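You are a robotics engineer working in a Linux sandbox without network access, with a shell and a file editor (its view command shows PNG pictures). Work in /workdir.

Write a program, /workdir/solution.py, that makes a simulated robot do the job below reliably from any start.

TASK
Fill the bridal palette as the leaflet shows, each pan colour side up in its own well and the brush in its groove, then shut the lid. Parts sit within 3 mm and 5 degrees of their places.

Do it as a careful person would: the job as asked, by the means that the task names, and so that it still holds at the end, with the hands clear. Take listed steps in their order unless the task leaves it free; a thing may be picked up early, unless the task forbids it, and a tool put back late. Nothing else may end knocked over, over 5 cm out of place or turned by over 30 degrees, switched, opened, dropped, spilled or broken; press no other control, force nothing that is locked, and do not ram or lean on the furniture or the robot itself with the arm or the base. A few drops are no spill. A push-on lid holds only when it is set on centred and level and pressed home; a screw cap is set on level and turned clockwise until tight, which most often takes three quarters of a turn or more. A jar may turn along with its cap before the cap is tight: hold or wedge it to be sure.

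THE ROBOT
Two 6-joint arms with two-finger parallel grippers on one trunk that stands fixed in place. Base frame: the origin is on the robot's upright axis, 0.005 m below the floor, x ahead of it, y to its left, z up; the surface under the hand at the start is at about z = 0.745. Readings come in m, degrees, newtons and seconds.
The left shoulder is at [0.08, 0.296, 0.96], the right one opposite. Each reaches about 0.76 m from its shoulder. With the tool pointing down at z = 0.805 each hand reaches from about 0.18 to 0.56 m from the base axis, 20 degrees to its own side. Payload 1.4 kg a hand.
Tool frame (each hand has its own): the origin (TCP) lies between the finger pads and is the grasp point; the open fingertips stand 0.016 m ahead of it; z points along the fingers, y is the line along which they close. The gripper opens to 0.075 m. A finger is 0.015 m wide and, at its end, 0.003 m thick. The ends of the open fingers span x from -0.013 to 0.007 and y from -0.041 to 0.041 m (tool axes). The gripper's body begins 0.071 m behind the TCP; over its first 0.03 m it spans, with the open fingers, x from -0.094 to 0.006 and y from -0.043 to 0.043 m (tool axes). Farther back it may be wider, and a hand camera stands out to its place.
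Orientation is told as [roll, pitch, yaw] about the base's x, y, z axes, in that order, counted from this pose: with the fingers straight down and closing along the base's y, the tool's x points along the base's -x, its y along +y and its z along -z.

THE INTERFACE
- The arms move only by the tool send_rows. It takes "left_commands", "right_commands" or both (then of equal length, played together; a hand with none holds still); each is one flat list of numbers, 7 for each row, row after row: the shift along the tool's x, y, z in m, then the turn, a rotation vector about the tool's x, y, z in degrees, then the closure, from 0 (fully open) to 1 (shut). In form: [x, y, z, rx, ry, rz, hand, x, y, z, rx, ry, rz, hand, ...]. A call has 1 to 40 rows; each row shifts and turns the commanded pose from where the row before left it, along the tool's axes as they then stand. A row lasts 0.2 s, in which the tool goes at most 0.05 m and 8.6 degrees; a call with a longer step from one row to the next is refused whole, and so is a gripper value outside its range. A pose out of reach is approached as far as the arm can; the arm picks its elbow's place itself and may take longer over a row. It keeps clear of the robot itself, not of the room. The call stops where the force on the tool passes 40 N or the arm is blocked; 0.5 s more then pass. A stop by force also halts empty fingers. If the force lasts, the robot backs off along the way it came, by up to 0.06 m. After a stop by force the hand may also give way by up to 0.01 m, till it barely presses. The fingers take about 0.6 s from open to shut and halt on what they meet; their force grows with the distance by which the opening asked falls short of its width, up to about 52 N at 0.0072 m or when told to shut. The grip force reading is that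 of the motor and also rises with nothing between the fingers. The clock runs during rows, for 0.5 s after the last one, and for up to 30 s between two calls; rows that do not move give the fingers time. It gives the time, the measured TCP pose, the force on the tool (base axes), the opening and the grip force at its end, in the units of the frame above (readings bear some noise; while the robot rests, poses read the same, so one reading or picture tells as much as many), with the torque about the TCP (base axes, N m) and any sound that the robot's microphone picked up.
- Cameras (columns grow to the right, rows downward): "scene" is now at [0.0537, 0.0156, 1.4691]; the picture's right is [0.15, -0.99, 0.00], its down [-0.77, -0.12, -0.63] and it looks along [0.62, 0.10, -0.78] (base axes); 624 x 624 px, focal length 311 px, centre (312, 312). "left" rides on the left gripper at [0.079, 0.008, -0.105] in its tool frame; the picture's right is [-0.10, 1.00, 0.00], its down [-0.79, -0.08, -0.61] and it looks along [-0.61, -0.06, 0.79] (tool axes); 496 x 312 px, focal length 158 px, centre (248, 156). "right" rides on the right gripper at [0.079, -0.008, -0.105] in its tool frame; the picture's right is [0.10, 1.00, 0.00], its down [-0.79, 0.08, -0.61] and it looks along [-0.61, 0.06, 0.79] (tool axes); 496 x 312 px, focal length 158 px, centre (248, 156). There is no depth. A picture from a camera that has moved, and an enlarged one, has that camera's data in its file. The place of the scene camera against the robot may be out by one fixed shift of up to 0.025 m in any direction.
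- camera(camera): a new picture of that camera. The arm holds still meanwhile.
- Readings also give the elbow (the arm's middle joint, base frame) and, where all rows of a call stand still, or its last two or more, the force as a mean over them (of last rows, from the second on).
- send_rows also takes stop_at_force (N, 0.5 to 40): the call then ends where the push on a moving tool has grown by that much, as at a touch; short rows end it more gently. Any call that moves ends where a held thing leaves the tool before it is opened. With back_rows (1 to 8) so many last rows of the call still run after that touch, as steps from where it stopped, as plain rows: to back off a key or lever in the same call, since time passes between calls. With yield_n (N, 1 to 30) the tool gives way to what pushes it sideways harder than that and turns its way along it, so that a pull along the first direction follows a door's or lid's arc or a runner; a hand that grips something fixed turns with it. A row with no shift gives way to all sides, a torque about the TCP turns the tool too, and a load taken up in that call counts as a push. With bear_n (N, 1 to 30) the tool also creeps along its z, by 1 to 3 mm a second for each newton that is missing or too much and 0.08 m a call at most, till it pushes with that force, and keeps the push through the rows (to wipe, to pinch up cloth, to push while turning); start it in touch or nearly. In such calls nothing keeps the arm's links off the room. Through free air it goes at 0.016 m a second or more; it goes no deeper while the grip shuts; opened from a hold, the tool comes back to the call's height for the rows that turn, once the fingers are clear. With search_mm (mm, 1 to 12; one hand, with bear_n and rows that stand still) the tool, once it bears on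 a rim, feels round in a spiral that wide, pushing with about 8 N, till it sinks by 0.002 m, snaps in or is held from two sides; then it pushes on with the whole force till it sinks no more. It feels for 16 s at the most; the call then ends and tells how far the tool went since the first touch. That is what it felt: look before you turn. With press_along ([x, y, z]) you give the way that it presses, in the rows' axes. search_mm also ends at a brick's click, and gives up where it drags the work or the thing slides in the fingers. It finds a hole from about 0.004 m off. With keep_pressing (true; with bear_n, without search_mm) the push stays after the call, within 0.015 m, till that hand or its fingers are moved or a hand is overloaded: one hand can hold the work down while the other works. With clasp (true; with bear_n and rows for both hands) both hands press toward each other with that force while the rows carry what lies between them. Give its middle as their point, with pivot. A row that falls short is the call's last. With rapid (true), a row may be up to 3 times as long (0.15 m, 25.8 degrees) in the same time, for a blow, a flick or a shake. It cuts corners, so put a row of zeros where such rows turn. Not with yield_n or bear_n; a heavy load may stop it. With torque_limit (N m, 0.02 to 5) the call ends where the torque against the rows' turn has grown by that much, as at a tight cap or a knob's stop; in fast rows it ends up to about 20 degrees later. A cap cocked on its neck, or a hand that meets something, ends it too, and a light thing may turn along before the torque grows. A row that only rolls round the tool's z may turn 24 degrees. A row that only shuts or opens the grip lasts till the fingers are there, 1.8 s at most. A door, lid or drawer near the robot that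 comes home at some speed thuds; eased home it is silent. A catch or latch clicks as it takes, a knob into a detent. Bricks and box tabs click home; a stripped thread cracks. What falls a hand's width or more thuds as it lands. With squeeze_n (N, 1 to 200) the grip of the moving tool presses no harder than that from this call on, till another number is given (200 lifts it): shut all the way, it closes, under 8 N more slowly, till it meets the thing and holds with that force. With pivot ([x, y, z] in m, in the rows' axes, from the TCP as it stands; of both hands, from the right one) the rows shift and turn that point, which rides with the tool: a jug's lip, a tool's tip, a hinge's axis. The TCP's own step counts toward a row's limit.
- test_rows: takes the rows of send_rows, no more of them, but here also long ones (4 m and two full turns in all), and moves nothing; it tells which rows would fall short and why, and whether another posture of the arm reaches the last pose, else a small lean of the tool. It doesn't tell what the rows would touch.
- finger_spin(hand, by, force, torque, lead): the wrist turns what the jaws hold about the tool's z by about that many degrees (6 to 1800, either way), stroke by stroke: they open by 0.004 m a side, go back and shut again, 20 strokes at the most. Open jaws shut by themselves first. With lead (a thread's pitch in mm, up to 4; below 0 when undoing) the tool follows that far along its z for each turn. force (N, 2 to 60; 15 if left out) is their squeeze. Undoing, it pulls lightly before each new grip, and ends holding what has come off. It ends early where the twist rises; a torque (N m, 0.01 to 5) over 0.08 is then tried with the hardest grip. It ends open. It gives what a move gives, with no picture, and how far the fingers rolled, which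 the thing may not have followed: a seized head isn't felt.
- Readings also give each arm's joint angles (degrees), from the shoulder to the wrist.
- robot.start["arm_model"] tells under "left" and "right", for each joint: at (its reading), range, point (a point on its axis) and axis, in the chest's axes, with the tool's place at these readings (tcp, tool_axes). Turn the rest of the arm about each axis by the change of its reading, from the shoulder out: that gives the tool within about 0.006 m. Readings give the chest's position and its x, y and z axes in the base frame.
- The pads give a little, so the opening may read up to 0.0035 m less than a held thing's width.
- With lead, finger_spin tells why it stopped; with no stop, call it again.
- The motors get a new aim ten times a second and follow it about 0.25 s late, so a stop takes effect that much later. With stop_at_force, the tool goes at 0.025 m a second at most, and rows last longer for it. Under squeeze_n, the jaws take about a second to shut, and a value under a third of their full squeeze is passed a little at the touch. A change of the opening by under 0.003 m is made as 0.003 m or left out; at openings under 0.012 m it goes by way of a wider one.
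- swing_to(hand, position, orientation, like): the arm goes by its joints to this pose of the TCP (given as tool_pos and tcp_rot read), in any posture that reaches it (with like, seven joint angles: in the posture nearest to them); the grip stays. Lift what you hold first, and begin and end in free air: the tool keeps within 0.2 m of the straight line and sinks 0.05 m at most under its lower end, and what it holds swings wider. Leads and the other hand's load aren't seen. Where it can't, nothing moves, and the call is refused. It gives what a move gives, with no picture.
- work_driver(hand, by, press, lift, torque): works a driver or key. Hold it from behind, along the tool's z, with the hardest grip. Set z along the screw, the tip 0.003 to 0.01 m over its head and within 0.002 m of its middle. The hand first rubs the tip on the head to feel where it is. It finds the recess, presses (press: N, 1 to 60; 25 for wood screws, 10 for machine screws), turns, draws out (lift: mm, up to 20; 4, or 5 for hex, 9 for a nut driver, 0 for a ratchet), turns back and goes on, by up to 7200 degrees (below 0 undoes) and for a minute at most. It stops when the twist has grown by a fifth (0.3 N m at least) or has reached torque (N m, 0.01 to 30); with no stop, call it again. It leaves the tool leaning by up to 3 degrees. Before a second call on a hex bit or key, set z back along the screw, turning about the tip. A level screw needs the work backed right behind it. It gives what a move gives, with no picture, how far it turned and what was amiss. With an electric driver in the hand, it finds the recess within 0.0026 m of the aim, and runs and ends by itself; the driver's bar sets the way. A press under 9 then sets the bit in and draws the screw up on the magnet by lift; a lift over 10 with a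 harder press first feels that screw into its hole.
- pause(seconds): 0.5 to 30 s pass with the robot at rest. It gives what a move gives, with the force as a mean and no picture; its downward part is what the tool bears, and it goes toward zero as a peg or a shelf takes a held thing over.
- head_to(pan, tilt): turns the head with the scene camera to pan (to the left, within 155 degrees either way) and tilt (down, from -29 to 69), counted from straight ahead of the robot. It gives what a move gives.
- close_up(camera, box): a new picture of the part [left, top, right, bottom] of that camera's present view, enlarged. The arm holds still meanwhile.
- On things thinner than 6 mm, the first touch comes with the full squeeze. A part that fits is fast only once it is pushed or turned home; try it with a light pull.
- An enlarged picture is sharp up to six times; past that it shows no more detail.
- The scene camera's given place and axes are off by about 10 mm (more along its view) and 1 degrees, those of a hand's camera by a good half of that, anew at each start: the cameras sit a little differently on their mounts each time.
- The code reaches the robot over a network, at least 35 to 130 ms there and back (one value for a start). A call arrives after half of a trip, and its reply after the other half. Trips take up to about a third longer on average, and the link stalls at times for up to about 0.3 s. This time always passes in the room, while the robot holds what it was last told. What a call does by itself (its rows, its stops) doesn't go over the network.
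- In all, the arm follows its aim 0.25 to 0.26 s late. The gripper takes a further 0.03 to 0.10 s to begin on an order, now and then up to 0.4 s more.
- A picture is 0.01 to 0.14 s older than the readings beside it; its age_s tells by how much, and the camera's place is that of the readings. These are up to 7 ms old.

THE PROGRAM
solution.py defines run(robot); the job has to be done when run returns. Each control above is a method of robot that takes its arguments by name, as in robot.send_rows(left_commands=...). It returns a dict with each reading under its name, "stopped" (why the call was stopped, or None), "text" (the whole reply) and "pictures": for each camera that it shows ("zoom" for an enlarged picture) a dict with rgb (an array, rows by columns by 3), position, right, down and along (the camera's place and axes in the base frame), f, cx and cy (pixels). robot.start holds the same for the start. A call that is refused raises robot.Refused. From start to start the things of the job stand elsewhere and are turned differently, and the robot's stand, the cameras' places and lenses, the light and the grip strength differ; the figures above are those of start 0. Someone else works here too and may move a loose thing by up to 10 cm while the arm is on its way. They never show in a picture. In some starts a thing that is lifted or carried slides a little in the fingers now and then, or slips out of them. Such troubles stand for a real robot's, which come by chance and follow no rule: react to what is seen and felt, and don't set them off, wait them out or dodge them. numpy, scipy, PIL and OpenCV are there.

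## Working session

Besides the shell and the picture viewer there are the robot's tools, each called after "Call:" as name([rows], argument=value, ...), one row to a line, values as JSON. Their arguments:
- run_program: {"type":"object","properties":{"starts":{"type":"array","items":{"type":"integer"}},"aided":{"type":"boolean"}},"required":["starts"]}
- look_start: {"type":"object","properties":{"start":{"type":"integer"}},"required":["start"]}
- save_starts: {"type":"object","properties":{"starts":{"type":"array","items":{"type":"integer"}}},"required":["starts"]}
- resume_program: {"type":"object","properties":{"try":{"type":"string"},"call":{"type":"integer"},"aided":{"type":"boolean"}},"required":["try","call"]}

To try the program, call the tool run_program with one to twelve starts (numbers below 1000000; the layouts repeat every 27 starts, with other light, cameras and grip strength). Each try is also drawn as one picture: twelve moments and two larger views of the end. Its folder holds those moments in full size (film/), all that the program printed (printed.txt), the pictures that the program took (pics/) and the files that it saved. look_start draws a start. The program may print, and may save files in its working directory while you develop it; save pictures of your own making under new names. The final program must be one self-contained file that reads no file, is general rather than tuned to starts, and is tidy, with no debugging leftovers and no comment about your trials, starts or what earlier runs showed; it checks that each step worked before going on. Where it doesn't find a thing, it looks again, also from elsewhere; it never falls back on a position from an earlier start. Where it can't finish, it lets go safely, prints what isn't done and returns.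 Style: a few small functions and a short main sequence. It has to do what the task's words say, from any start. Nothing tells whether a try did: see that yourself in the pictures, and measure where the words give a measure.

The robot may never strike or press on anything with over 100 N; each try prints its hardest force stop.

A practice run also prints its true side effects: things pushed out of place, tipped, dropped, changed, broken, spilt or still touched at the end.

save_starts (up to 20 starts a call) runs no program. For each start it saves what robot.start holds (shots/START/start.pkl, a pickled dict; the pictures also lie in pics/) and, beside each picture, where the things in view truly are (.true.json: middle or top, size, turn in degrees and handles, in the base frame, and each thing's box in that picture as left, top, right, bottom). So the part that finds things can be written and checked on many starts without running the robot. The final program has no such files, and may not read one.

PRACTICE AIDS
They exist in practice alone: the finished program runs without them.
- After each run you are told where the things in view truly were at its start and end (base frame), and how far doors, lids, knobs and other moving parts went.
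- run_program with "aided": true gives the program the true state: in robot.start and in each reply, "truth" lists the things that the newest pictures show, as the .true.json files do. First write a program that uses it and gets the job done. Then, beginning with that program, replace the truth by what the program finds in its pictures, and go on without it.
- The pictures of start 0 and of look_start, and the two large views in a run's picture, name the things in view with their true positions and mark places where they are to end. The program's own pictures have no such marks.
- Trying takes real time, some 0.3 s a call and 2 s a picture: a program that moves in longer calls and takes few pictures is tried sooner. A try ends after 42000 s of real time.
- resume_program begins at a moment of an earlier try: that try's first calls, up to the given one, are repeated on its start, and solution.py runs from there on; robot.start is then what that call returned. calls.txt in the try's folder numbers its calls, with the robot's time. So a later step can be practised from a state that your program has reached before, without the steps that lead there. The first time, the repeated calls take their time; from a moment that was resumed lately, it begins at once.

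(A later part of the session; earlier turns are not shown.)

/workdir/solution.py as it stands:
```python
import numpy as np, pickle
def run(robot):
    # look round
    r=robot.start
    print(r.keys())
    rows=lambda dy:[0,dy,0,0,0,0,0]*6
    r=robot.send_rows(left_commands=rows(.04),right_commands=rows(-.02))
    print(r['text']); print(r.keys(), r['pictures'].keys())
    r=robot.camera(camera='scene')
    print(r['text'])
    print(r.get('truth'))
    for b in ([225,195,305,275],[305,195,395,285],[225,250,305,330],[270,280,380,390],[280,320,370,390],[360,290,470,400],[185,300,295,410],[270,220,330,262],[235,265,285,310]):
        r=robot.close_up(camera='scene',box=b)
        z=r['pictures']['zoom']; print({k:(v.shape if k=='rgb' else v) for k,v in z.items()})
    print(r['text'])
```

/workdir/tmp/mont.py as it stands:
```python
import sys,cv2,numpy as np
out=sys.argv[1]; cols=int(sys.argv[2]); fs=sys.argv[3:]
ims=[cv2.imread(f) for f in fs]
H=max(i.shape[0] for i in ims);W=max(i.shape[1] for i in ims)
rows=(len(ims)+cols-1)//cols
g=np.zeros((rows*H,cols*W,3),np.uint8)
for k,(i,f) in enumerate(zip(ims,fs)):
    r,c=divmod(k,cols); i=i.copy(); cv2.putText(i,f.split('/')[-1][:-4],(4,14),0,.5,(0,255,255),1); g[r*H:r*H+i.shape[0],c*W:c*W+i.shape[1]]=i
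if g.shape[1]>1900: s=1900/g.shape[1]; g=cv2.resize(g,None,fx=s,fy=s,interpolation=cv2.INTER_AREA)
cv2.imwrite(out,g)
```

View /workdir/tmp/a.png

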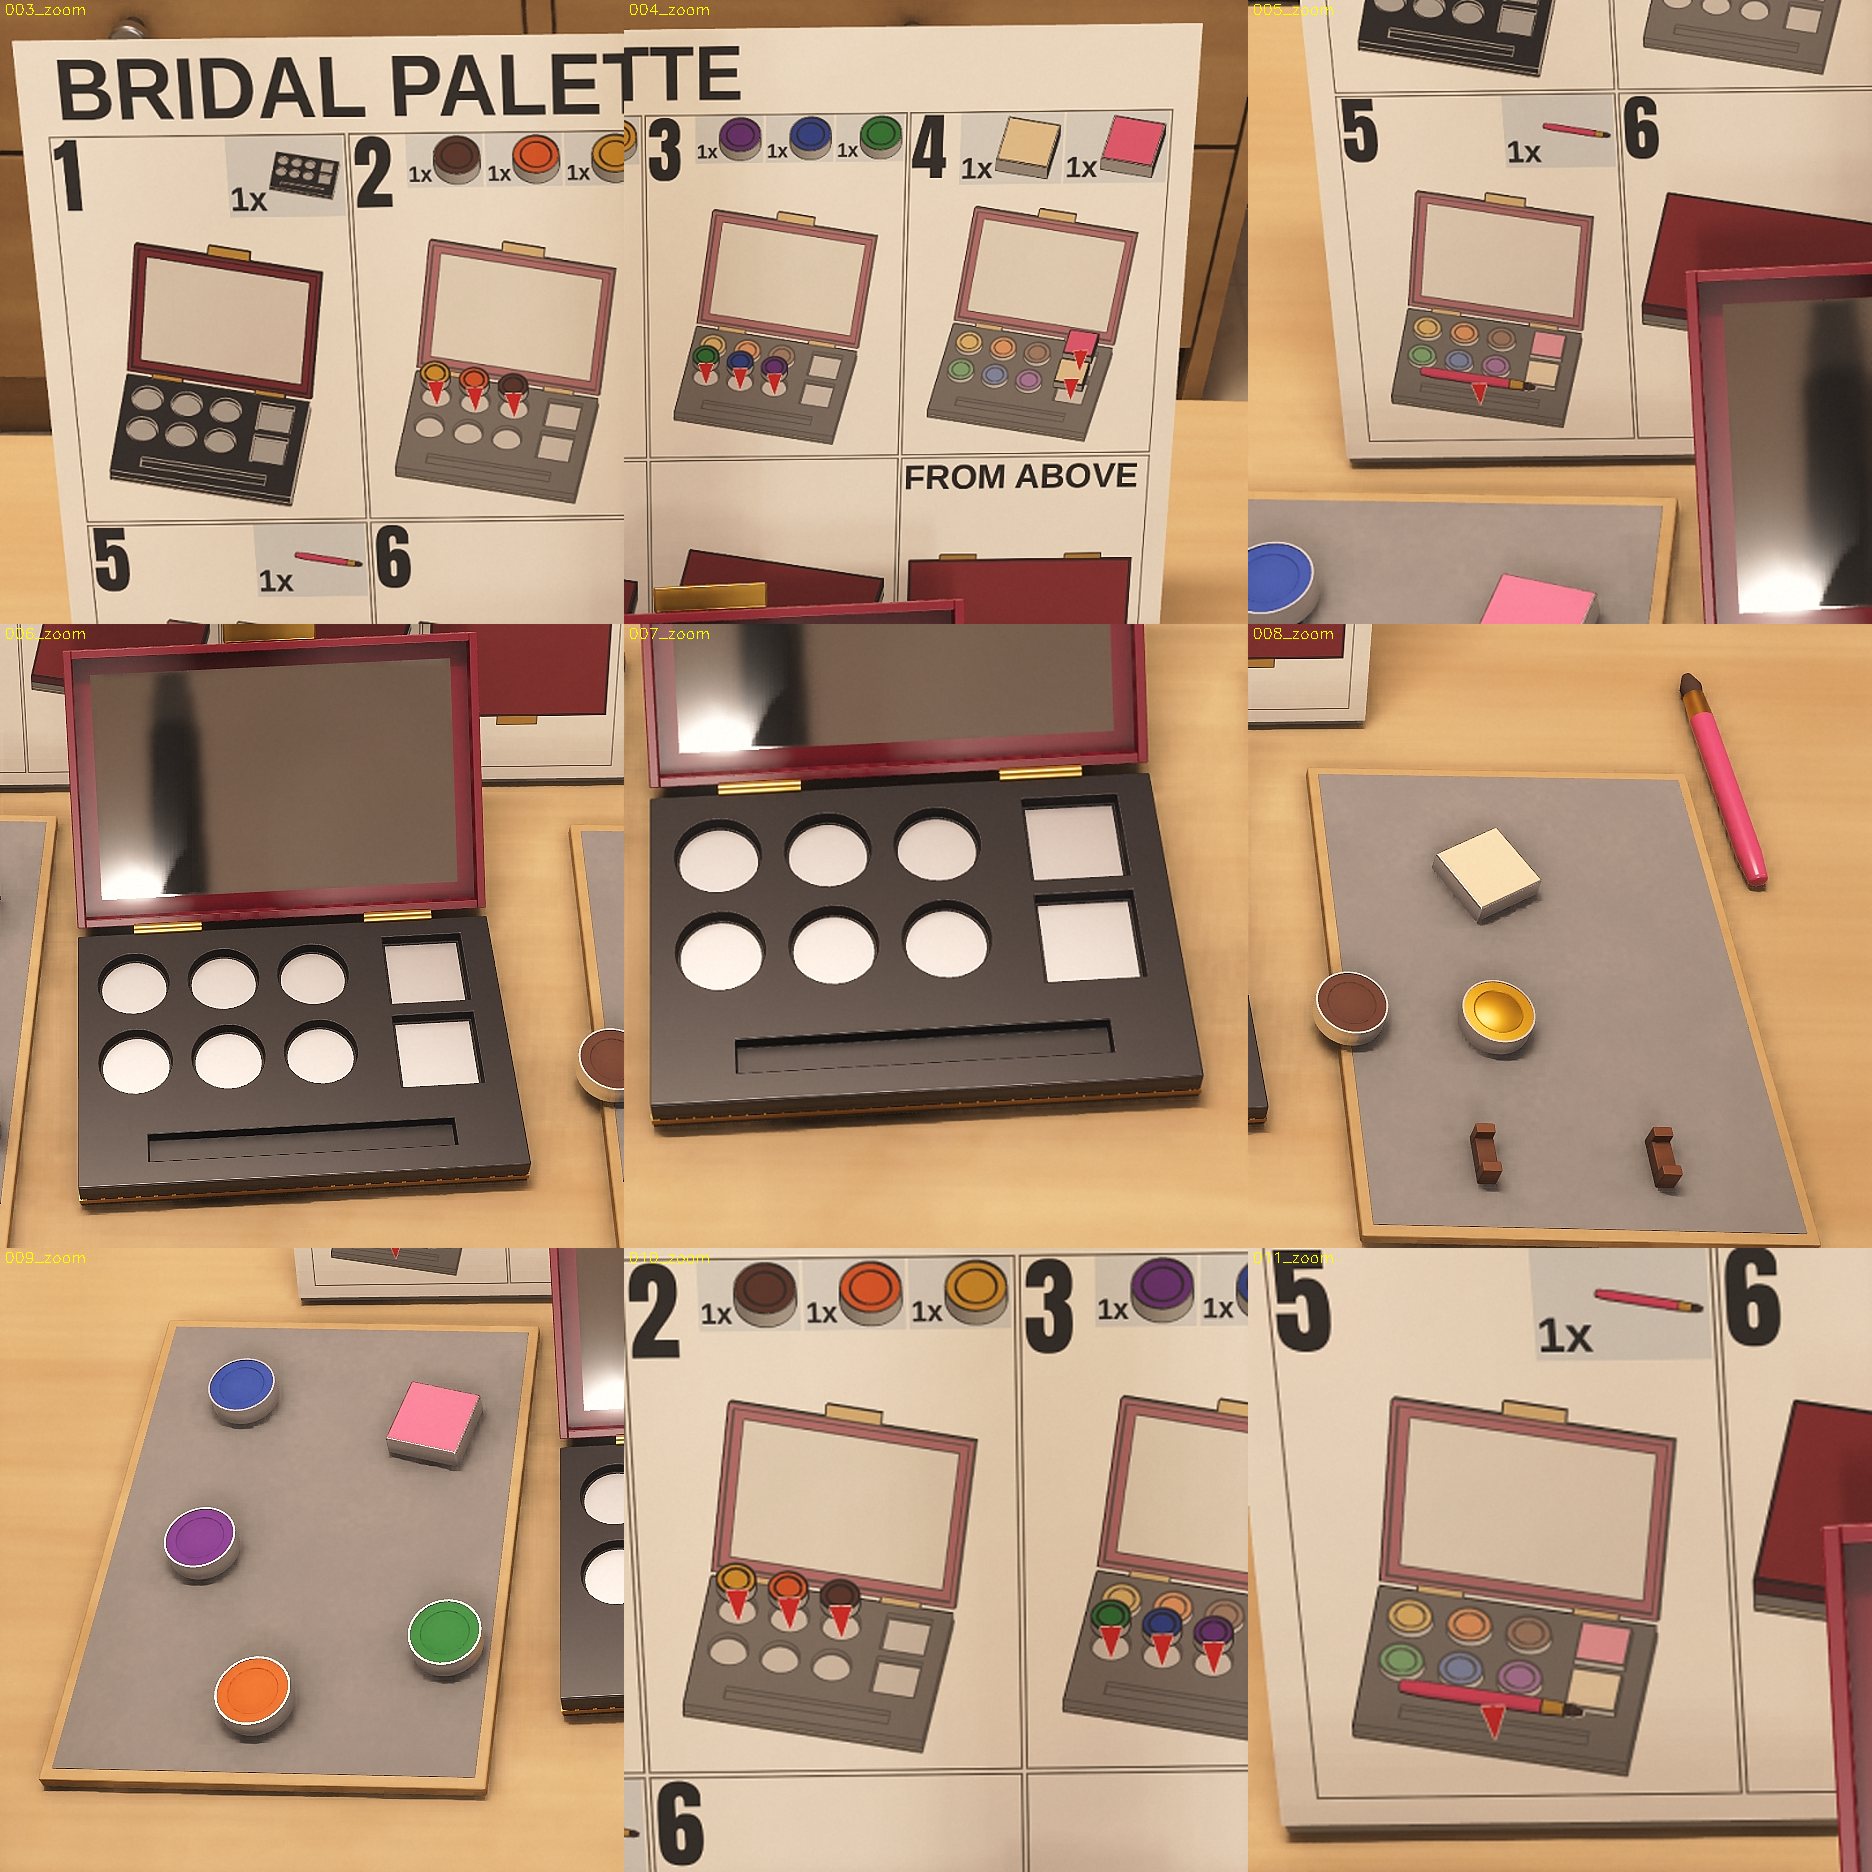

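```bash
cd /workdir
mkdir -p dev; cat > dev/kin.py <<'E'
import numpy as np
from scipy.spatial.transform import Rotation as Rot
DOWN = np.diag([-1.0, 1.0, -1.0])
def frame(R=None,p=(0,0,0)):
    T=np.eye(4); T[:3,3]=p
    if R is not None: T[:3,:3]=R
    return T
def rot(v):
    v=np.asarray(v,float); a=np.sqrt(v@v)
    if a<1e-12: return np.eye(3)
    x,y,z=v/a; K=np.array([[0,-z,y],[z,0,-x],[-y,x,0]])
    return np.eye(3)+np.sin(a)*K+(1-np.cos(a))*K@K
def rotvec(R): return Rot.from_matrix(R).as_rotvec()
def tool(p,yaw,lean):
    return frame(rot([0,0,np.radians(yaw)])@rot([0,-np.radians(lean),0])@DOWN,p)
def read_pose(r,s):
    return frame(Rot.from_euler('xyz',r[s+'_tcp_rot'],degrees=True).as_matrix()@DOWN,r[s+'_tool_pos'])
class Kin:
    def __init__(s,start,side):
        m=start['arm_model'][side]; k=[0,1,3,4,5,6]; c=np.array(start['chest position'])
        s.q0=np.radians(m['at'])[k]; s.lim=np.radians(m['range'])[k]
        s.pt=np.array(m['point'])[k]+c; s.ax=np.array(m['axis'])[k]; s.ax/=np.linalg.norm(s.ax,axis=1)[:,None]
        s.T0=frame(Rot.from_matrix(np.array(m['tool_axes']).T).as_matrix(),np.array(m['tcp'])+c)
    def fk(s,q,jac=False):
        T=np.eye(4); P=[];A=[]
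        for p,a,d in zip(s.pt,s.ax,q-s.q0):
            P.append(T[:3,:3]@p+T[:3,3]);A.append(T[:3,:3]@a)
            R=rot(a*d); T=T@frame(R,p-R@p)
        T=T@s.T0
        if not jac: return T
        P=np.array(P);A=np.array(A)
        return T,np.hstack([np.cross(A,T[:3,3]-P),A]).T
    def ik(s,T,q=None):
        q=np.radians([0,40,65,55,90,0.]) if q is None else q.copy()
        for i in range(40):
            F,J=s.fk(q,True)
            e=np.r_[T[:3,3]-F[:3,3],rotvec(T[:3,:3]@F[:3,:3].T)]
            if np.abs(e).max()<1e-5: return q
            d=np.linalg.solve(J.T@J+1e-5*np.eye(6),J.T@e)
            q=q+d*min(1,.4/np.abs(d).max()); q[2]=max(q[2],np.radians(16))
        return None
E
cat > tmp/r.py <<'E'
import sys,pickle; sys.path.insert(0,'dev')
from kin import *
s=pickle.load(open('shots/0/start.pkl','rb')); K=Kin(s,'right')
for yaw in (0,30,45,60,90,110):
  for lean in (-10,0,10,20,30,40,45,50):
    ok=[]
    for r in np.arange(.2,.72,.005):
        q=K.ik(tool([.06+r,-.3,.765],yaw,lean))
        if q is not None and (q>K.lim[:,0]+.03).all() and (q<K.lim[:,1]-.03).all() and q[2]>np.radians(30): ok.append((r,q))
    if ok: print(yaw,lean,round(ok[0][0],3),round(ok[-1][0],3),np.degrees(ok[-1][1]).round())
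E
python3 tmp/r.py; grep -A14 -E "^(6|22) " tmp/all.txt
```

```text
0 -10 0.2 0.44 [-0. 75. 36. 79. 90. -0.]
0 0 0.2 0.48 [-0. 74. 37. 70. 90. -0.]
0 10 0.2 0.525 [-0. 75. 33. 62. 90. -0.]
0 20 0.2 0.565 [-0. 74. 36. 50. 90. -0.]
0 30 0.2 0.61 [-0. 77. 33. 41. 90. -0.]
0 40 0.235 0.65 [-0. 79. 32. 29. 90. -0.]
0 45 0.255 0.665 [-0. 78. 36. 20. 90. -0.]
0 50 0.27 0.685 [-0. 82. 33. 16. 90. -0.]
30 -10 0.2 0.45 [  4.  75.  36.  78.  94. -26.]
30 0 0.2 0.49 [  2.  77.  31.  73.  90. -28.]
30 10 0.2 0.525 [  1.  75.  33.  63.  85. -29.]
30 20 0.2 0.56 [ -1.  74.  36.  53.  80. -29.]
30 30 0.2 0.6 [ -2.  77.  31.  46.  74. -29.]
30 40 0.21 0.635 [ -4.  80.  30.  35.  69. -27.]
30 45 0.225 0.65 [ -4.  80.  32.  29.  67. -26.]
30 50 0.24 0.665 [ -5.  81.  32.  22.  64. -24.]
45 -10 0.2 0.465 [  6.  77.  32.  79.  96. -39.]
45 0 0.2 0.495 [  3.  76.  33.  72.  90. -42.]
45 10 0.2 0.525 [  1.  75.  34.  64.  83. -43.]
45 20 0.2 0.555 [ -1.  75.  34.  57.  76. -44.]
45 30 0.2 0.585 [ -3.  76.  33.  50.  68. -44.]
45 40 0.2 0.61 [ -5.  76.  36.  40.  60. -43.]
45 45 0.2 0.625 [ -6.  78.  34.  36.  57. -41.]
45 50 0.2 0.64 [ -7.  81.  31.  32.  53. -39.]
60 -10 0.2 0.48 [  7.  77.  33.  76.  98. -53.]
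60 0 0.2 0.505 [  4.  76.  31.  73.  90. -56.]
60 10 0.2 0.525 [  1.  74.  34.  66.  81. -58.]
60 20 0.2 0.545 [ -1.  74.  35.  61.  73. -60.]
60 30 0.2 0.565 [ -4.  75.  35.  56.  63. -61.]
60 40 0.2 0.585 [ -7.  78.  32.  52.  54. -61.]
60 45 0.2 0.59 [ -8.  76.  36.  47.  49. -60.]
60 50 0.2 0.6 [ -9.  79.  34.  44.  44. -59.]
90 -10 0.2 0.52 [  8.  76.  34.  71. 100. -82.]
90 0 0.2 0.525 [  5.  75.  33.  71.  90. -85.]
90 10 0.2 0.525 [  2.  74.  35.  71.  80. -88.]
90 20 0.2 0.525 [ -2.  75.  34.  72.  70. -92.]
90 30 0.2 0.52 [ -5.  75.  35.  74.  60. -96.]
90 40 0.2 0.515 [  -8.   78.   31.   78.   50. -101.]
90 45 0.25 0.51 [ -10.   78.   31.   80.   46. -104.]
90 50 0.315 0.5 [ -11.   77.   36.   80.   41. -107.]
110 -10 0.2 0.55 [   7.   76.   34.   68.  100. -103.]
110 0 0.2 0.54 [   4.   75.   33.   71.   90. -106.]
110 10 0.2 0.525 [   1.   74.   36.   74.   81. -109.]
110 20 0.2 0.51 [  -2.   74.   34.   79.   71. -113.]
6 [-16.3, 52.4] 243.4 157.5 157.5 [0.3485, 0.1835, 0.957] [0.2607, -0.4588, 1.0021]
     bridal palette [0.547, -0.046, 0.747] [0.196, 0.132, 0.016] 3.0 0 
     eyeshadow pan [0.651, -0.274, 0.753] [0.032, 0.032, 0.012] -143.0 0 
     eyeshadow pan [0.528, 0.149, 0.753] [0.032, 0.032, 0.012] 14.0 0 
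     eyeshadow pan [0.558, -0.21, 0.753] [0.032, 0.032, 0.012] 5.0 0 
     eyeshadow pan [0.483, 0.095, 0.753] [0.032, 0.032, 0.012] 176.0 0 
     eyeshadow pan [0.563, 0.208, 0.753] [0.032, 0.032, 0.012] 104.0 0 
     eyeshadow pan [0.459, 0.162, 0.753] [0.032, 0.032, 0.012] -77.0 0 
     blusher pan [0.606, 0.104, 0.753] [0.036, 0.036, 0.012] -91.0 0 
     highlighter pan [0.582, -0.292, 0.753] [0.036, 0.036, 0.012] 35.0 0 
     eyeshadow brush [0.421, -0.202, 0.745] [0.132, 0.012, 0.012] 32.0 170 
     palette lid [0.54, 0.078, 0.797] None None None 135.0
     pan board [0.527, 0.142, 0.743] [0.19, 0.25, 0.008] -85.0 0 
     brush board [0.566, -0.292, 0.75] [0.19, 0.25, 0.021] -85.0 0 
7 [-2.2, 50.9] 297.9 157.5 157.5 [0.3099, 0.244, 0.9992] [0.288, -0.426, 0.9717]
--
22 [-5.5, 47.4] 236.7 157.5 157.5 [0.2894, 0.4209, 0.9568] [0.229, -0.5018, 0.9599]
     bridal palette [0.531, -0.164, 0.751] [0.196, 0.132, 0.016] 109.0 0 
     eyeshadow pan [0.545, -0.327, 0.757] [0.032, 0.032, 0.012] 167.0 0 
     eyeshadow pan [0.455, 0.114, 0.757] [0.032, 0.032, 0.012] -163.0 0 
     eyeshadow pan [0.549, -0.412, 0.757] [0.032, 0.032, 0.012] 136.0 0 
     eyeshadow pan [0.528, 0.05, 0.757] [0.032, 0.032, 0.012] 131.0 0 
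     eyeshadow pan [0.596, 0.109, 0.757] [0.032, 0.032, 0.012] -88.0 0 
     eyeshadow pan [0.439, 0.021, 0.757] [0.032, 0.032, 0.012] -58.0 0 
     blusher pan [0.599, 0.019, 0.757] [0.036, 0.036, 0.012] -93.0 0 
     highlighter pan [0.677, -0.471, 0.755] [0.036, 0.036, 0.012] 61.0 16 
     eyeshadow brush [0.451, -0.392, 0.765] [0.132, 0.012, 0.012] -88.0 8 
     palette lid [0.414, -0.204, 0.801] None None None 135.0
     brush board [0.542, -0.388, 0.753] [0.19, 0.25, 0.021] -88.0 0 
23 [9.1, 57.0] 306.9 157.5 157.5 [0.3013, 0.2585, 1.0168] [0.2999, -0.3972, 0.9614]
     bridal palette [0.481, 0.065, 0.757] [0.196, 0.132, 0.016] -79.0 0 
```

```bash
cd /workdir; cat > dev/exp1.py <<'E'
import pickle
np.set_printoptions(precision=4,suppress=True,linewidth=200)
class A:
    def __init__(s,robot,side):
        s.robot=robot;s.side=side;s.K=Kin(robot.start,side);s.r=robot.start;s.cmd=read_pose(s.r,side);s.g=0
    def go(s,T,g=None,step=.03,still=0,tag='',**kw):
        if g is not None: s.g=g
        rv=rotvec(s.cmd[:3,:3].T@T[:3,:3]); d=T[:3,3]-s.cmd[:3,3]
        n=max(1,int(np.ceil(max(np.linalg.norm(d)/step,np.degrees(np.linalg.norm(rv))/8))))
        rows=[]
        for i in range(n):
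            R=s.cmd[:3,:3]@rot(rv*i/n); rows+=[*(R.T@d/n),*np.degrees(rv/n),s.g]
        rows+=[0,0,0,0,0,0,s.g]*still
        s.r=s.robot.send_rows(**{s.side+'_commands':[float(x) for x in rows]},**kw); s.cmd=T.copy()
        s.rep(tag)
    def rep(s,tag):
        M=read_pose(s.r,s.side);qc=s.K.ik(s.cmd);qm=s.K.ik(M)
        print(tag,s.r['time'],'err mm',((M[:3,3]-s.cmd[:3,3])*1000).round(1),'dq',None if qc is None or qm is None else np.degrees(qm-qc).round(2),'q',s.r[s.side+'_joint angles'],'F',s.r[s.side+'_contact_force'],s.r[s.side+'_opening'],s.r['stopped'])
def run(robot):
    L=A(robot,'left');R=A(robot,'right');log=[]
    def pic(c,box=None):
        r=robot.close_up(camera=c,box=box) if box else robot.camera(camera=c)
        log.append((c,R.r,list(r['pictures'].values())[0]))
    L.go(tool([.25,.5,.96],0,0))
    R.go(tool([.46,.03,.9],30,20),tag='high'); pic('right'); pic('scene')
    p=np.array([.46,.03,.81])
    R.go(tool(p,30,20),g=.55,tag='low'); pic('right'); pic('right',[148,80,348,240]);pic('scene',[270,250,430,410])
    for i in range(3): R.go(tool(p,30,20),tag='still')
    for ax in range(3):
        for sg,n in ((1,7),(-1,10)):
            for i in range(n):
                p[ax]+=sg*.001; R.go(tool(p,30,20),tag=f'{ax} {sg}')
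            pic('right',[128,70,368,230])
    R.go(tool(p,30,20),g=1,tag='shut');pic('right',[148,80,348,240])
    pickle.dump(log,open('log.pkl','wb'))
E
cat dev/kin.py dev/exp1.py > solution.py
```

```text
(no output)
```

Call:
run_program(starts=[0], aided=true)

```text
start 0: the program ran to its end; ended at 49 s after 70 calls; force stops 0; side effects: none; picture: runs/005_start0/film.png
truly, at the start (base frame, m): bridal palette middle [0.478, 0.057, 0.753], turned -78.0 degrees; eyeshadow pan middle [0.494, -0.151, 0.759], turned 118.0 degrees; eyeshadow pan middle [0.377, 0.271, 0.759], turned -7.0 degrees; eyeshadow pan middle [0.489, -0.086, 0.759], turned 84.0 degrees; eyeshadow pan middle [0.417, 0.196, 0.759], turned 32.0 degrees; eyeshadow pan middle [0.535, 0.327, 0.759], turned -83.0 degrees; eyeshadow pan middle [0.448, 0.319, 0.759], turned 84.0 degrees; blusher pan middle [0.529, 0.23, 0.759], turned 84.0 degrees; highlighter pan middle [0.574, -0.149, 0.759], turned -55.0 degrees; eyeshadow brush middle [0.658, -0.27, 0.751], turned 9.0 degrees; pan board middle [0.466, 0.274, 0.749], turned -83.0 degrees; palette lid middle [0.6, 0.083, 0.803], turned to 135.0 degrees (shut 0.0, open 135.0); brush board middle [0.52, -0.173, 0.755], turned -83.0 degrees
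truly, at the end (base frame, m): bridal palette middle [0.478, 0.057, 0.753], turned -78.0 degrees; eyeshadow pan middle [0.494, -0.151, 0.759], turned 118.0 degrees; eyeshadow pan middle [0.377, 0.271, 0.759], turned -7.0 degrees; eyeshadow pan middle [0.489, -0.086, 0.759], turned 84.0 degrees; eyeshadow pan middle [0.417, 0.196, 0.759], turned 32.0 degrees; eyeshadow pan middle [0.535, 0.327, 0.759], turned -83.0 degrees; eyeshadow pan middle [0.448, 0.319, 0.759], turned 84.0 degrees; blusher pan middle [0.529, 0.23, 0.759], turned 84.0 degrees; highlighter pan middle [0.574, -0.149, 0.759], turned -55.0 degrees; eyeshadow brush middle [0.658, -0.27, 0.751], turned 9.0 degrees; palette lid middle [0.6, 0.083, 0.803], turned to 135.0 degrees (shut 0.0, open 135.0); brush board middle [0.52, -0.173, 0.755], turned -83.0 degrees; pan board middle [0.466, 0.274, 0.749], turned -83.0 degrees; palette leaflet middle [0.731, 0.13, 0.877], turned -81.0 degrees
truly, parts that move: palette lid turns from 0 (shut) to 135 (open) degrees: 135 at the start, 135 to 135 on the way, 135 at the end
0.3 -8.2] dq [ 0.26  1.06 -0.25  0.37 -0.17  0.12] q [40.0, 54.0, 0.0, 65.8, 41.6, 93.1, 9.3] F [3.0, 3.0, -0.8] 0.034 None
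2 1 37.6 err mm [-4.1  0.2 -9.1] dq [ 0.24  1.13 -0.16  0.22 -0.18  0.11] q [40.0, 54.0, 0.0, 65.8, 41.6, 93.1, 9.3] F [4.6, 3.0, -0.8] 0.034 None
2 1 38.4 err mm [ -4.2   0.2 -10.1] dq [ 0.25  1.18 -0.02  0.03 -0.18  0.12] q [40.0, 54.0, 0.0, 65.8, 41.7, 93.1, 9.3] F [3.2, 2.3, 0.2] 0.034 None
2 1 39.1 err mm [ -4.2   0.2 -11.1] dq [ 0.25  1.25  0.09 -0.15 -0.18  0.12] q [40.0, 54.0, 0.0, 65.8, 41.7, 93.1, 9.3] F [2.2, 2.8, -1.0] 0.034 None
2 1 39.9 err mm [ -4.2   0.2 -12.1] dq [ 0.25  1.32  0.19 -0.32 -0.18  0.12] q [40.0, 54.0, 0.0, 65.8, 41.7, 93.1, 9.3] F [2.7, 2.3, -1.0] 0.034 None
2 1 40.6 err mm [ -4.2   0.2 -13. ] dq [ 0.25  1.38  0.29 -0.48 -0.18  0.12] q [40.0, 54.0, 0.0, 65.8, 41.7, 93.1, 9.3] F [3.2, 2.6, -1.2] 0.034 None
2 -1 41.4 err mm [ -4.2   0.2 -12. ] dq [ 0.25  1.31  0.18 -0.31 -0.18  0.12] q [40.0, 54.0, 0.0, 65.8, 41.7, 93.1, 9.3] F [2.3, 1.5, -1.4] 0.034 None
2 -1 42.1 err mm [ -4.2   0.2 -11.1] dq [ 0.25  1.25  0.09 -0.15 -0.18  0.12] q [40.0, 54.0, 0.0, 65.8, 41.7, 93.1, 9.3] F [2.7, 2.5, -0.1] 0.034 None
2 -1 42.9 err mm [ -4.2   0.2 -10.1] dq [ 0.25  1.18 -0.02  0.03 -0.18  0.12] q [40.0, 54.0, 0.0, 65.8, 41.7, 93.1, 9.3] F [2.8, 3.1, -1.1] 0.034 None
2 -1 43.6 err mm [-4.2  0.3 -9.1] dq [ 0.26  1.13 -0.15  0.21 -0.17  0.12] q [40.0, 54.0, 0.0, 65.8, 41.6, 93.1, 9.3] F [3.1, 3.1, -1.1] 0.034 None
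2 -1 44.4 err mm [-4.2  0.3 -8.2] dq [ 0.26  1.06 -0.25  0.37 -0.17  0.12] q [40.0, 54.0, 0.0, 65.8, 41.6, 93.1, 9.3] F [3.7, 2.7, 0.0] 0.034 None
2 -1 45.1 err mm [-4.1  0.2 -7.2] dq [ 0.24  1.   -0.35  0.55 -0.18  0.11] q [40.0, 54.0, 0.0, 65.8, 41.6, 93.1, 9.3] F [3.9, 3.9, -0.7] 0.034 None
2 -1 45.9 err mm [-4.2  0.1 -6.5] dq [ 0.25  0.8  -0.14  0.43 -0.16  0.11] q [40.0, 54.0, 0.0, 65.9, 41.5, 93.1, 9.3] F [4.2, 4.0, 0.4] 0.034 None
2 -1 46.6 err mm [-4.1  0.3 -5.5] dq [ 0.23  0.77 -0.31  0.61 -0.27  0.08] q [40.0, 54.0, 0.0, 65.9, 41.5, 93.1, 9.3] F [3.5, 3.6, 0.0] 0.034 None
2 -1 47.4 err mm [-3.5  0.6 -4.6] dq [ 0.21  0.77 -0.5   0.71 -0.25  0.07] q [40.0, 54.0, 0.0, 66.0, 41.3, 93.1, 9.3] F [3.7, 4.1, 0.2] 0.034 None
2 -1 48.1 err mm [-4.   0.4 -4.8] dq [ 0.23  0.75 -0.45  0.77 -0.27  0.09] q [40.0, 54.0, 0.0, 66.2, 41.1, 93.1, 9.3] F [4.2, 3.6, -0.7] 0.034 None
shut 49.1 err mm [-3.5  0.7 -4.7] dq [ 0.23  0.69 -0.32  0.51 -0.23  0.08] q [40.0, 54.0, 0.0, 66.2, 41.0, 93.1, 9.3] F [3.4, 3.5, 0.0] 0.0 None
```

```bash
cd /workdir; head -44 runs/005_start0/printed.txt | sed 's/ 0.034 None//; s/err mm//'; ls runs/005_start0/pics | grep png | tr '\n' ' '; P=runs/005_start0/pics; python3 tmp/mont.py tmp/a.png 3 $P/003*.png $P/006*.png $P/007*.png $P/008*.png $P/019*.png $P/070*.png
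```

```text
 2.4  [-3.1 -3.7 -0.7] dq [ 0.17 -0.76  1.07 -0.21  0.34  1.67] q [-40.3, 7.2, 0.0, 101.7, 71.2, 90.3, -38.9] F [-3.3, -2.1, -2.2] 0.0751 None
high 6.1  [2.3 2.  6.1] dq [-0.23 -1.47  1.58 -1.86 -0.85 -0.41] q [39.6, 49.9, 0.0, 50.3, 58.3, 92.5, 8.8] F [-4.9, -4.8, -2.1] 0.0751 None
low 7.3  [-4.2 -2.6  8.1] dq [-0.05 -0.95 -0.25  2.04 -0.49 -0.38] q [39.8, 53.3, 0.0, 63.7, 44.1, 92.9, 8.9] F [0.5, -0.2, 0.1]
still 8.2  [0.6 1.4 9. ] dq [-0.03 -0.86 -0.4   0.69 -0.43 -0.35] q [39.8, 53.3, 0.0, 63.7, 42.7, 92.9, 8.9] F [-0.1, -0.5, 2.2]
still 8.9  [0.6 1.4 9. ] dq [-0.03 -0.86 -0.4   0.69 -0.43 -0.35] q [39.8, 53.3, 0.0, 63.7, 42.7, 92.9, 8.9] F [-0.1, 0.7, 1.3]
still 9.7  [0.6 1.4 9. ] dq [-0.03 -0.86 -0.4   0.69 -0.43 -0.35] q [39.8, 53.3, 0.0, 63.7, 42.7, 92.9, 8.9] F [0.4, 0.2, 1.5]
0 1 10.4  [-0.1  1.1  9. ] dq [-0.   -1.06 -0.03  0.52 -0.39 -0.22] q [39.7, 53.3, 0.0, 63.7, 42.7, 92.9, 8.9] F [-1.0, 0.2, 1.1]
0 1 11.2  [-1.1  1.1  8.9] dq [ 0.06 -1.16  0.16  0.53 -0.38 -0.16] q [39.7, 53.4, 0.0, 63.7, 42.7, 92.9, 8.9] F [-3.8, -3.9, 1.3]
0 1 11.9  [-1.8  0.4  8.8] dq [ 0.05 -1.42  0.68  0.28 -0.38 -0.17] q [39.7, 53.4, 0.0, 63.6, 42.7, 92.9, 8.9] F [-5.7, -3.8, 0.7]
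0 1 12.7  [-3.   0.3  7.8] dq [ 0.12 -1.52  1.09  0.07 -0.37 -0.09] q [39.7, 53.5, 0.0, 63.6, 42.7, 92.9, 8.9] F [-5.1, -4.3, 0.9]
0 1 13.4  [-3.   0.1  6.3] dq [ 0.1  -1.35  1.1  -0.01 -0.36 -0.01] q [39.6, 53.8, 0.0, 63.4, 42.7, 92.9, 8.9] F [-7.6, -4.8, -0.4]
0 1 14.2  [-3.6  0.4  6.5] dq [ 0.18 -1.55  1.45 -0.26 -0.32  0.05] q [39.5, 53.9, 0.0, 63.2, 42.7, 92.9, 8.9] F [-5.9, -4.5, -0.1]
0 1 14.9  [-2.3  2.1  7.5] dq [ 0.22 -1.5   1.2  -0.46 -0.35  0.07] q [39.5, 54.2, 0.0, 62.5, 42.8, 92.9, 8.9] F [-7.2, -5.0, -0.4]
0 -1 15.7  [-1.3  2.   7.5] dq [ 0.14 -1.3   0.82 -0.29 -0.37 -0.  ] q [39.5, 54.2, 0.0, 62.5, 42.8, 92.9, 8.9] F [-5.2, -3.7, 0.1]
0 -1 16.4  [-0.4  2.1  7.5] dq [ 0.09 -1.08  0.41 -0.1  -0.39 -0.06] q [39.5, 54.2, 0.0, 62.6, 42.7, 92.9, 8.9] F [-3.5, -2.7, 0.3]
0 -1 17.2  [0.3 2.4 7.6] dq [ 0.06 -0.89  0.02  0.1  -0.4  -0.08] q [39.6, 54.1, 0.0, 62.6, 42.7, 92.9, 8.9] F [0.1, -0.7, 1.3]
0 -1 17.9  [1.  2.8 7.8] dq [ 0.05 -0.68 -0.42  0.33 -0.4  -0.09] q [39.6, 54.1, 0.0, 62.6, 42.7, 92.9, 8.9] F [0.8, 0.8, 0.1]
0 -1 18.7  [0.7 2.2 6.3] dq [ 0.03 -0.52 -0.41  0.36 -0.37 -0.19] q [39.7, 54.1, 0.0, 62.9, 42.7, 92.9, 8.9] F [1.7, 1.4, 1.7]
0 -1 19.4  [1.7 2.2 6.4] dq [-0.04 -0.31 -0.82  0.56 -0.4  -0.26] q [39.7, 54.1, 0.0, 62.9, 42.7, 92.9, 8.9] F [1.8, 1.5, 1.5]
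0 -1 20.1  [0.1 1.  3.9] dq [-0.03 -0.14 -0.65  0.72 -0.41 -0.31] q [39.8, 54.1, 0.0, 63.5, 42.6, 92.9, 8.9] F [1.7, 1.7, 1.8]
0 -1 20.9  [0.3 0.7 2.8] dq [-0.07  0.03 -0.73  0.73 -0.44 -0.35] q [39.8, 54.1, 0.0, 63.7, 42.6, 92.9, 8.9] F [3.3, 2.7, 0.9]
0 -1 21.6  [ 0.  -0.6  0.9] dq [-0.18  0.2  -0.64  0.76 -0.52 -0.44] q [39.8, 54.0, 0.0, 64.2, 42.4, 92.9, 8.9] F [2.6, 3.1, 1.8]
0 -1 22.6  [-0.5 -1.3 -1.6] dq [-0.19  0.49 -0.64  0.78 -0.51 -0.52] q [39.8, 54.0, 0.0, 64.7, 42.2, 92.9, 8.9] F [3.2, 2.5, -0.3]
1 1 23.4  [-0.2 -2.1 -1.6] dq [-0.28  0.3  -0.28  0.5  -0.52 -0.61] q [39.8, 54.0, 0.0, 64.7, 42.1, 93.0, 8.9] F [1.1, 0.9, 1.4]
1 1 24.2  [-0.2 -3.1 -1.6] dq [-0.37  0.13  0.05  0.34 -0.55 -0.69] q [39.8, 54.0, 0.0, 64.7, 42.1, 93.0, 8.9] F [1.6, -0.5, 0.0]
1 1 24.9  [-0.8 -3.6 -1.5] dq [-0.33 -0.08  0.4   0.21 -0.44 -0.66] q [39.9, 54.0, 0.0, 64.7, 42.1, 93.0, 9.0] F [0.3, -0.3, 0.1]
1 1 25.6  [-1.2 -3.8 -1.5] dq [-0.32 -0.2   0.63  0.1  -0.44 -0.65] q [40.1, 54.1, 0.0, 64.6, 42.2, 93.0, 9.1] F [-2.5, -3.0, -0.4]
1 1 26.4  [-1.9 -4.1 -1.4] dq [-0.3  -0.4   1.   -0.05 -0.43 -0.62] q [40.2, 54.1, 0.0, 64.6, 42.2, 93.1, 9.2] F [-3.8, -2.7, 0.0]
1 1 27.1  [-1.5 -4.5 -0.9] dq [-0.39 -0.56  1.19 -0.21 -0.54 -0.72] q [40.2, 54.1, 0.0, 64.5, 42.2, 93.1, 9.2] F [-3.8, -4.3, -0.9]
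1 1 27.9  [ 0.4 -2.3  2.1] dq [-0.33 -0.66  0.77 -0.3  -0.53 -0.7 ] q [40.3, 54.1, 0.0, 63.8, 42.2, 93.1, 9.3] F [-4.2, -4.3, -0.2]
1 -1 28.7  [ 0.3 -1.3  2.2] dq [-0.24 -0.5   0.46 -0.14 -0.5  -0.61] q [40.3, 54.1, 0.0, 63.8, 42.2, 93.1, 9.4] F [-2.3, -2.7, 0.0]
1 -1 29.4  [ 0.4 -0.4  2.2] dq [-0.16 -0.32  0.11  0.04 -0.44 -0.45] q [40.3, 54.1, 0.0, 63.8, 42.2, 93.1, 9.4] F [-1.6, -1.5, 0.6]
1 -1 30.2  [0.5 0.4 2.2] dq [-0.1  -0.15 -0.2   0.19 -0.42 -0.39] q [40.3, 54.1, 0.0, 63.9, 42.1, 93.1, 9.4] F [1.6, 1.2, 1.5]
1 -1 30.9  [0.7 1.2 2.5] dq [-0.05  0.01 -0.58  0.4  -0.4  -0.34] q [40.3, 54.0, 0.0, 63.9, 42.1, 93.1, 9.4] F [2.6, 2.5, 0.6]
1 -1 31.6  [0.7 2.2 2.5] dq [ 0.04  0.19 -0.91  0.56 -0.37 -0.25] q [40.3, 54.0, 0.0, 63.9, 42.1, 93.1, 9.4] F [2.4, 1.9, 0.6]
1 -1 32.4  [0.1 1.6 1.2] dq [ 0.05  0.28 -0.81  0.59 -0.3  -0.23] q [40.2, 54.0, 0.0, 64.2, 42.1, 93.1, 9.3] F [3.5, 2.2, 0.7]
1 -1 33.1  [-1.7  0.9 -1.4] dq [ 0.1   0.51 -0.71  0.76 -0.33 -0.06] q [40.1, 54.0, 0.0, 64.7, 42.1, 93.1, 9.3] F [3.5, 2.9, 0.2]
1 -1 33.9  [-2.4  0.8 -3.2] dq [ 0.16  0.71 -0.7   0.76 -0.24  0.01] q [40.1, 54.0, 0.0, 65.1, 41.9, 93.1, 9.3] F [3.7, 3.2, 0.4]
1 -1 34.6  [-2.8  0.7 -4.3] dq [ 0.18  0.79 -0.62  0.69 -0.25  0.03] q [40.0, 54.0, 0.0, 65.4, 41.8, 93.1, 9.3] F [4.5, 2.8, -0.2]
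1 -1 35.4  [-2.6  1.4 -4.5] dq [ 0.22  0.97 -0.89  0.8  -0.23  0.07] q [40.0, 54.0, 0.0, 65.4, 41.7, 93.1, 9.3] F [4.2, 4.0, -0.2]
2 1 36.1  [-4.3  0.3 -7.2] dq [ 0.27  0.97 -0.31  0.53 -0.17  0.13] q [40.0, 54.0, 0.0, 65.8, 41.6, 93.1, 9.3] F [5.1, 4.4, -0.1]
2 1 36.9  [-4.2  0.3 -8.2] dq [ 0.26  1.06 -0.25  0.37 -0.17  0.12] q [40.0, 54.0, 0.0, 65.8, 41.6, 93.1, 9.3] F [3.0, 3.0, -0.8]
2 1 37.6  [-4.1  0.2 -9.1] dq [ 0.24  1.13 -0.16  0.22 -0.18  0.11] q [40.0, 54.0, 0.0, 65.8, 41.6, 93.1, 9.3] F [4.6, 3.0, -0.8]
2 1 38.4  [ -4.2   0.2 -10.1] dq [ 0.25  1.18 -0.02  0.03 -0.18  0.12] q [40.0, 54.0, 0.0, 65.8, 41.7, 93.1, 9.3] F [3.2, 2.3, 0.2]
000_left.png 000_right.png 000_scene.png 004_right.png 005_scene.png 007_right.png 008_zoom.png 009_zoom.png 021_zoom.png 034_zoom.png 043_zoom.png 055_zoom.png 064_zoom.png 076_zoom.png 079_zoom.png [ WARN:0@0.008] global loadsave.cpp:275 findDecoder imread_('runs/005_start0/pics/003*.png'): can't open/read file: check file path/integrity
[ WARN:0@0.008] global loadsave.cpp:275 findDecoder imread_('runs/005_start0/pics/006*.png'): can't open/read file: check file path/integrity
[ WARN:0@0.018] global loadsave.cpp:275 findDecoder imread_('runs/005_start0/pics/019*.png'): can't open/read file: check file path/integrity
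[ WARN:0@0.018] global loadsave.cpp:275 findDecoder imread_('runs/005_start0/pics/070*.png'): can't open/read file: check file path/integrity
Traceback (most recent call last):
  File "/workdir/tmp/mont.py", line 4, in <module>
    H=max(i.shape[0] for i in ims);W=max(i.shape[1] for i in ims)
  File "/workdir/tmp/mont.py", line 4, in <genexpr>
    H=max(i.shape[0] for i in ims);W=max(i.shape[1] for i in ims)
          ^^^^^^^
AttributeError: 'NoneType' object has no attribute 'shape'
```

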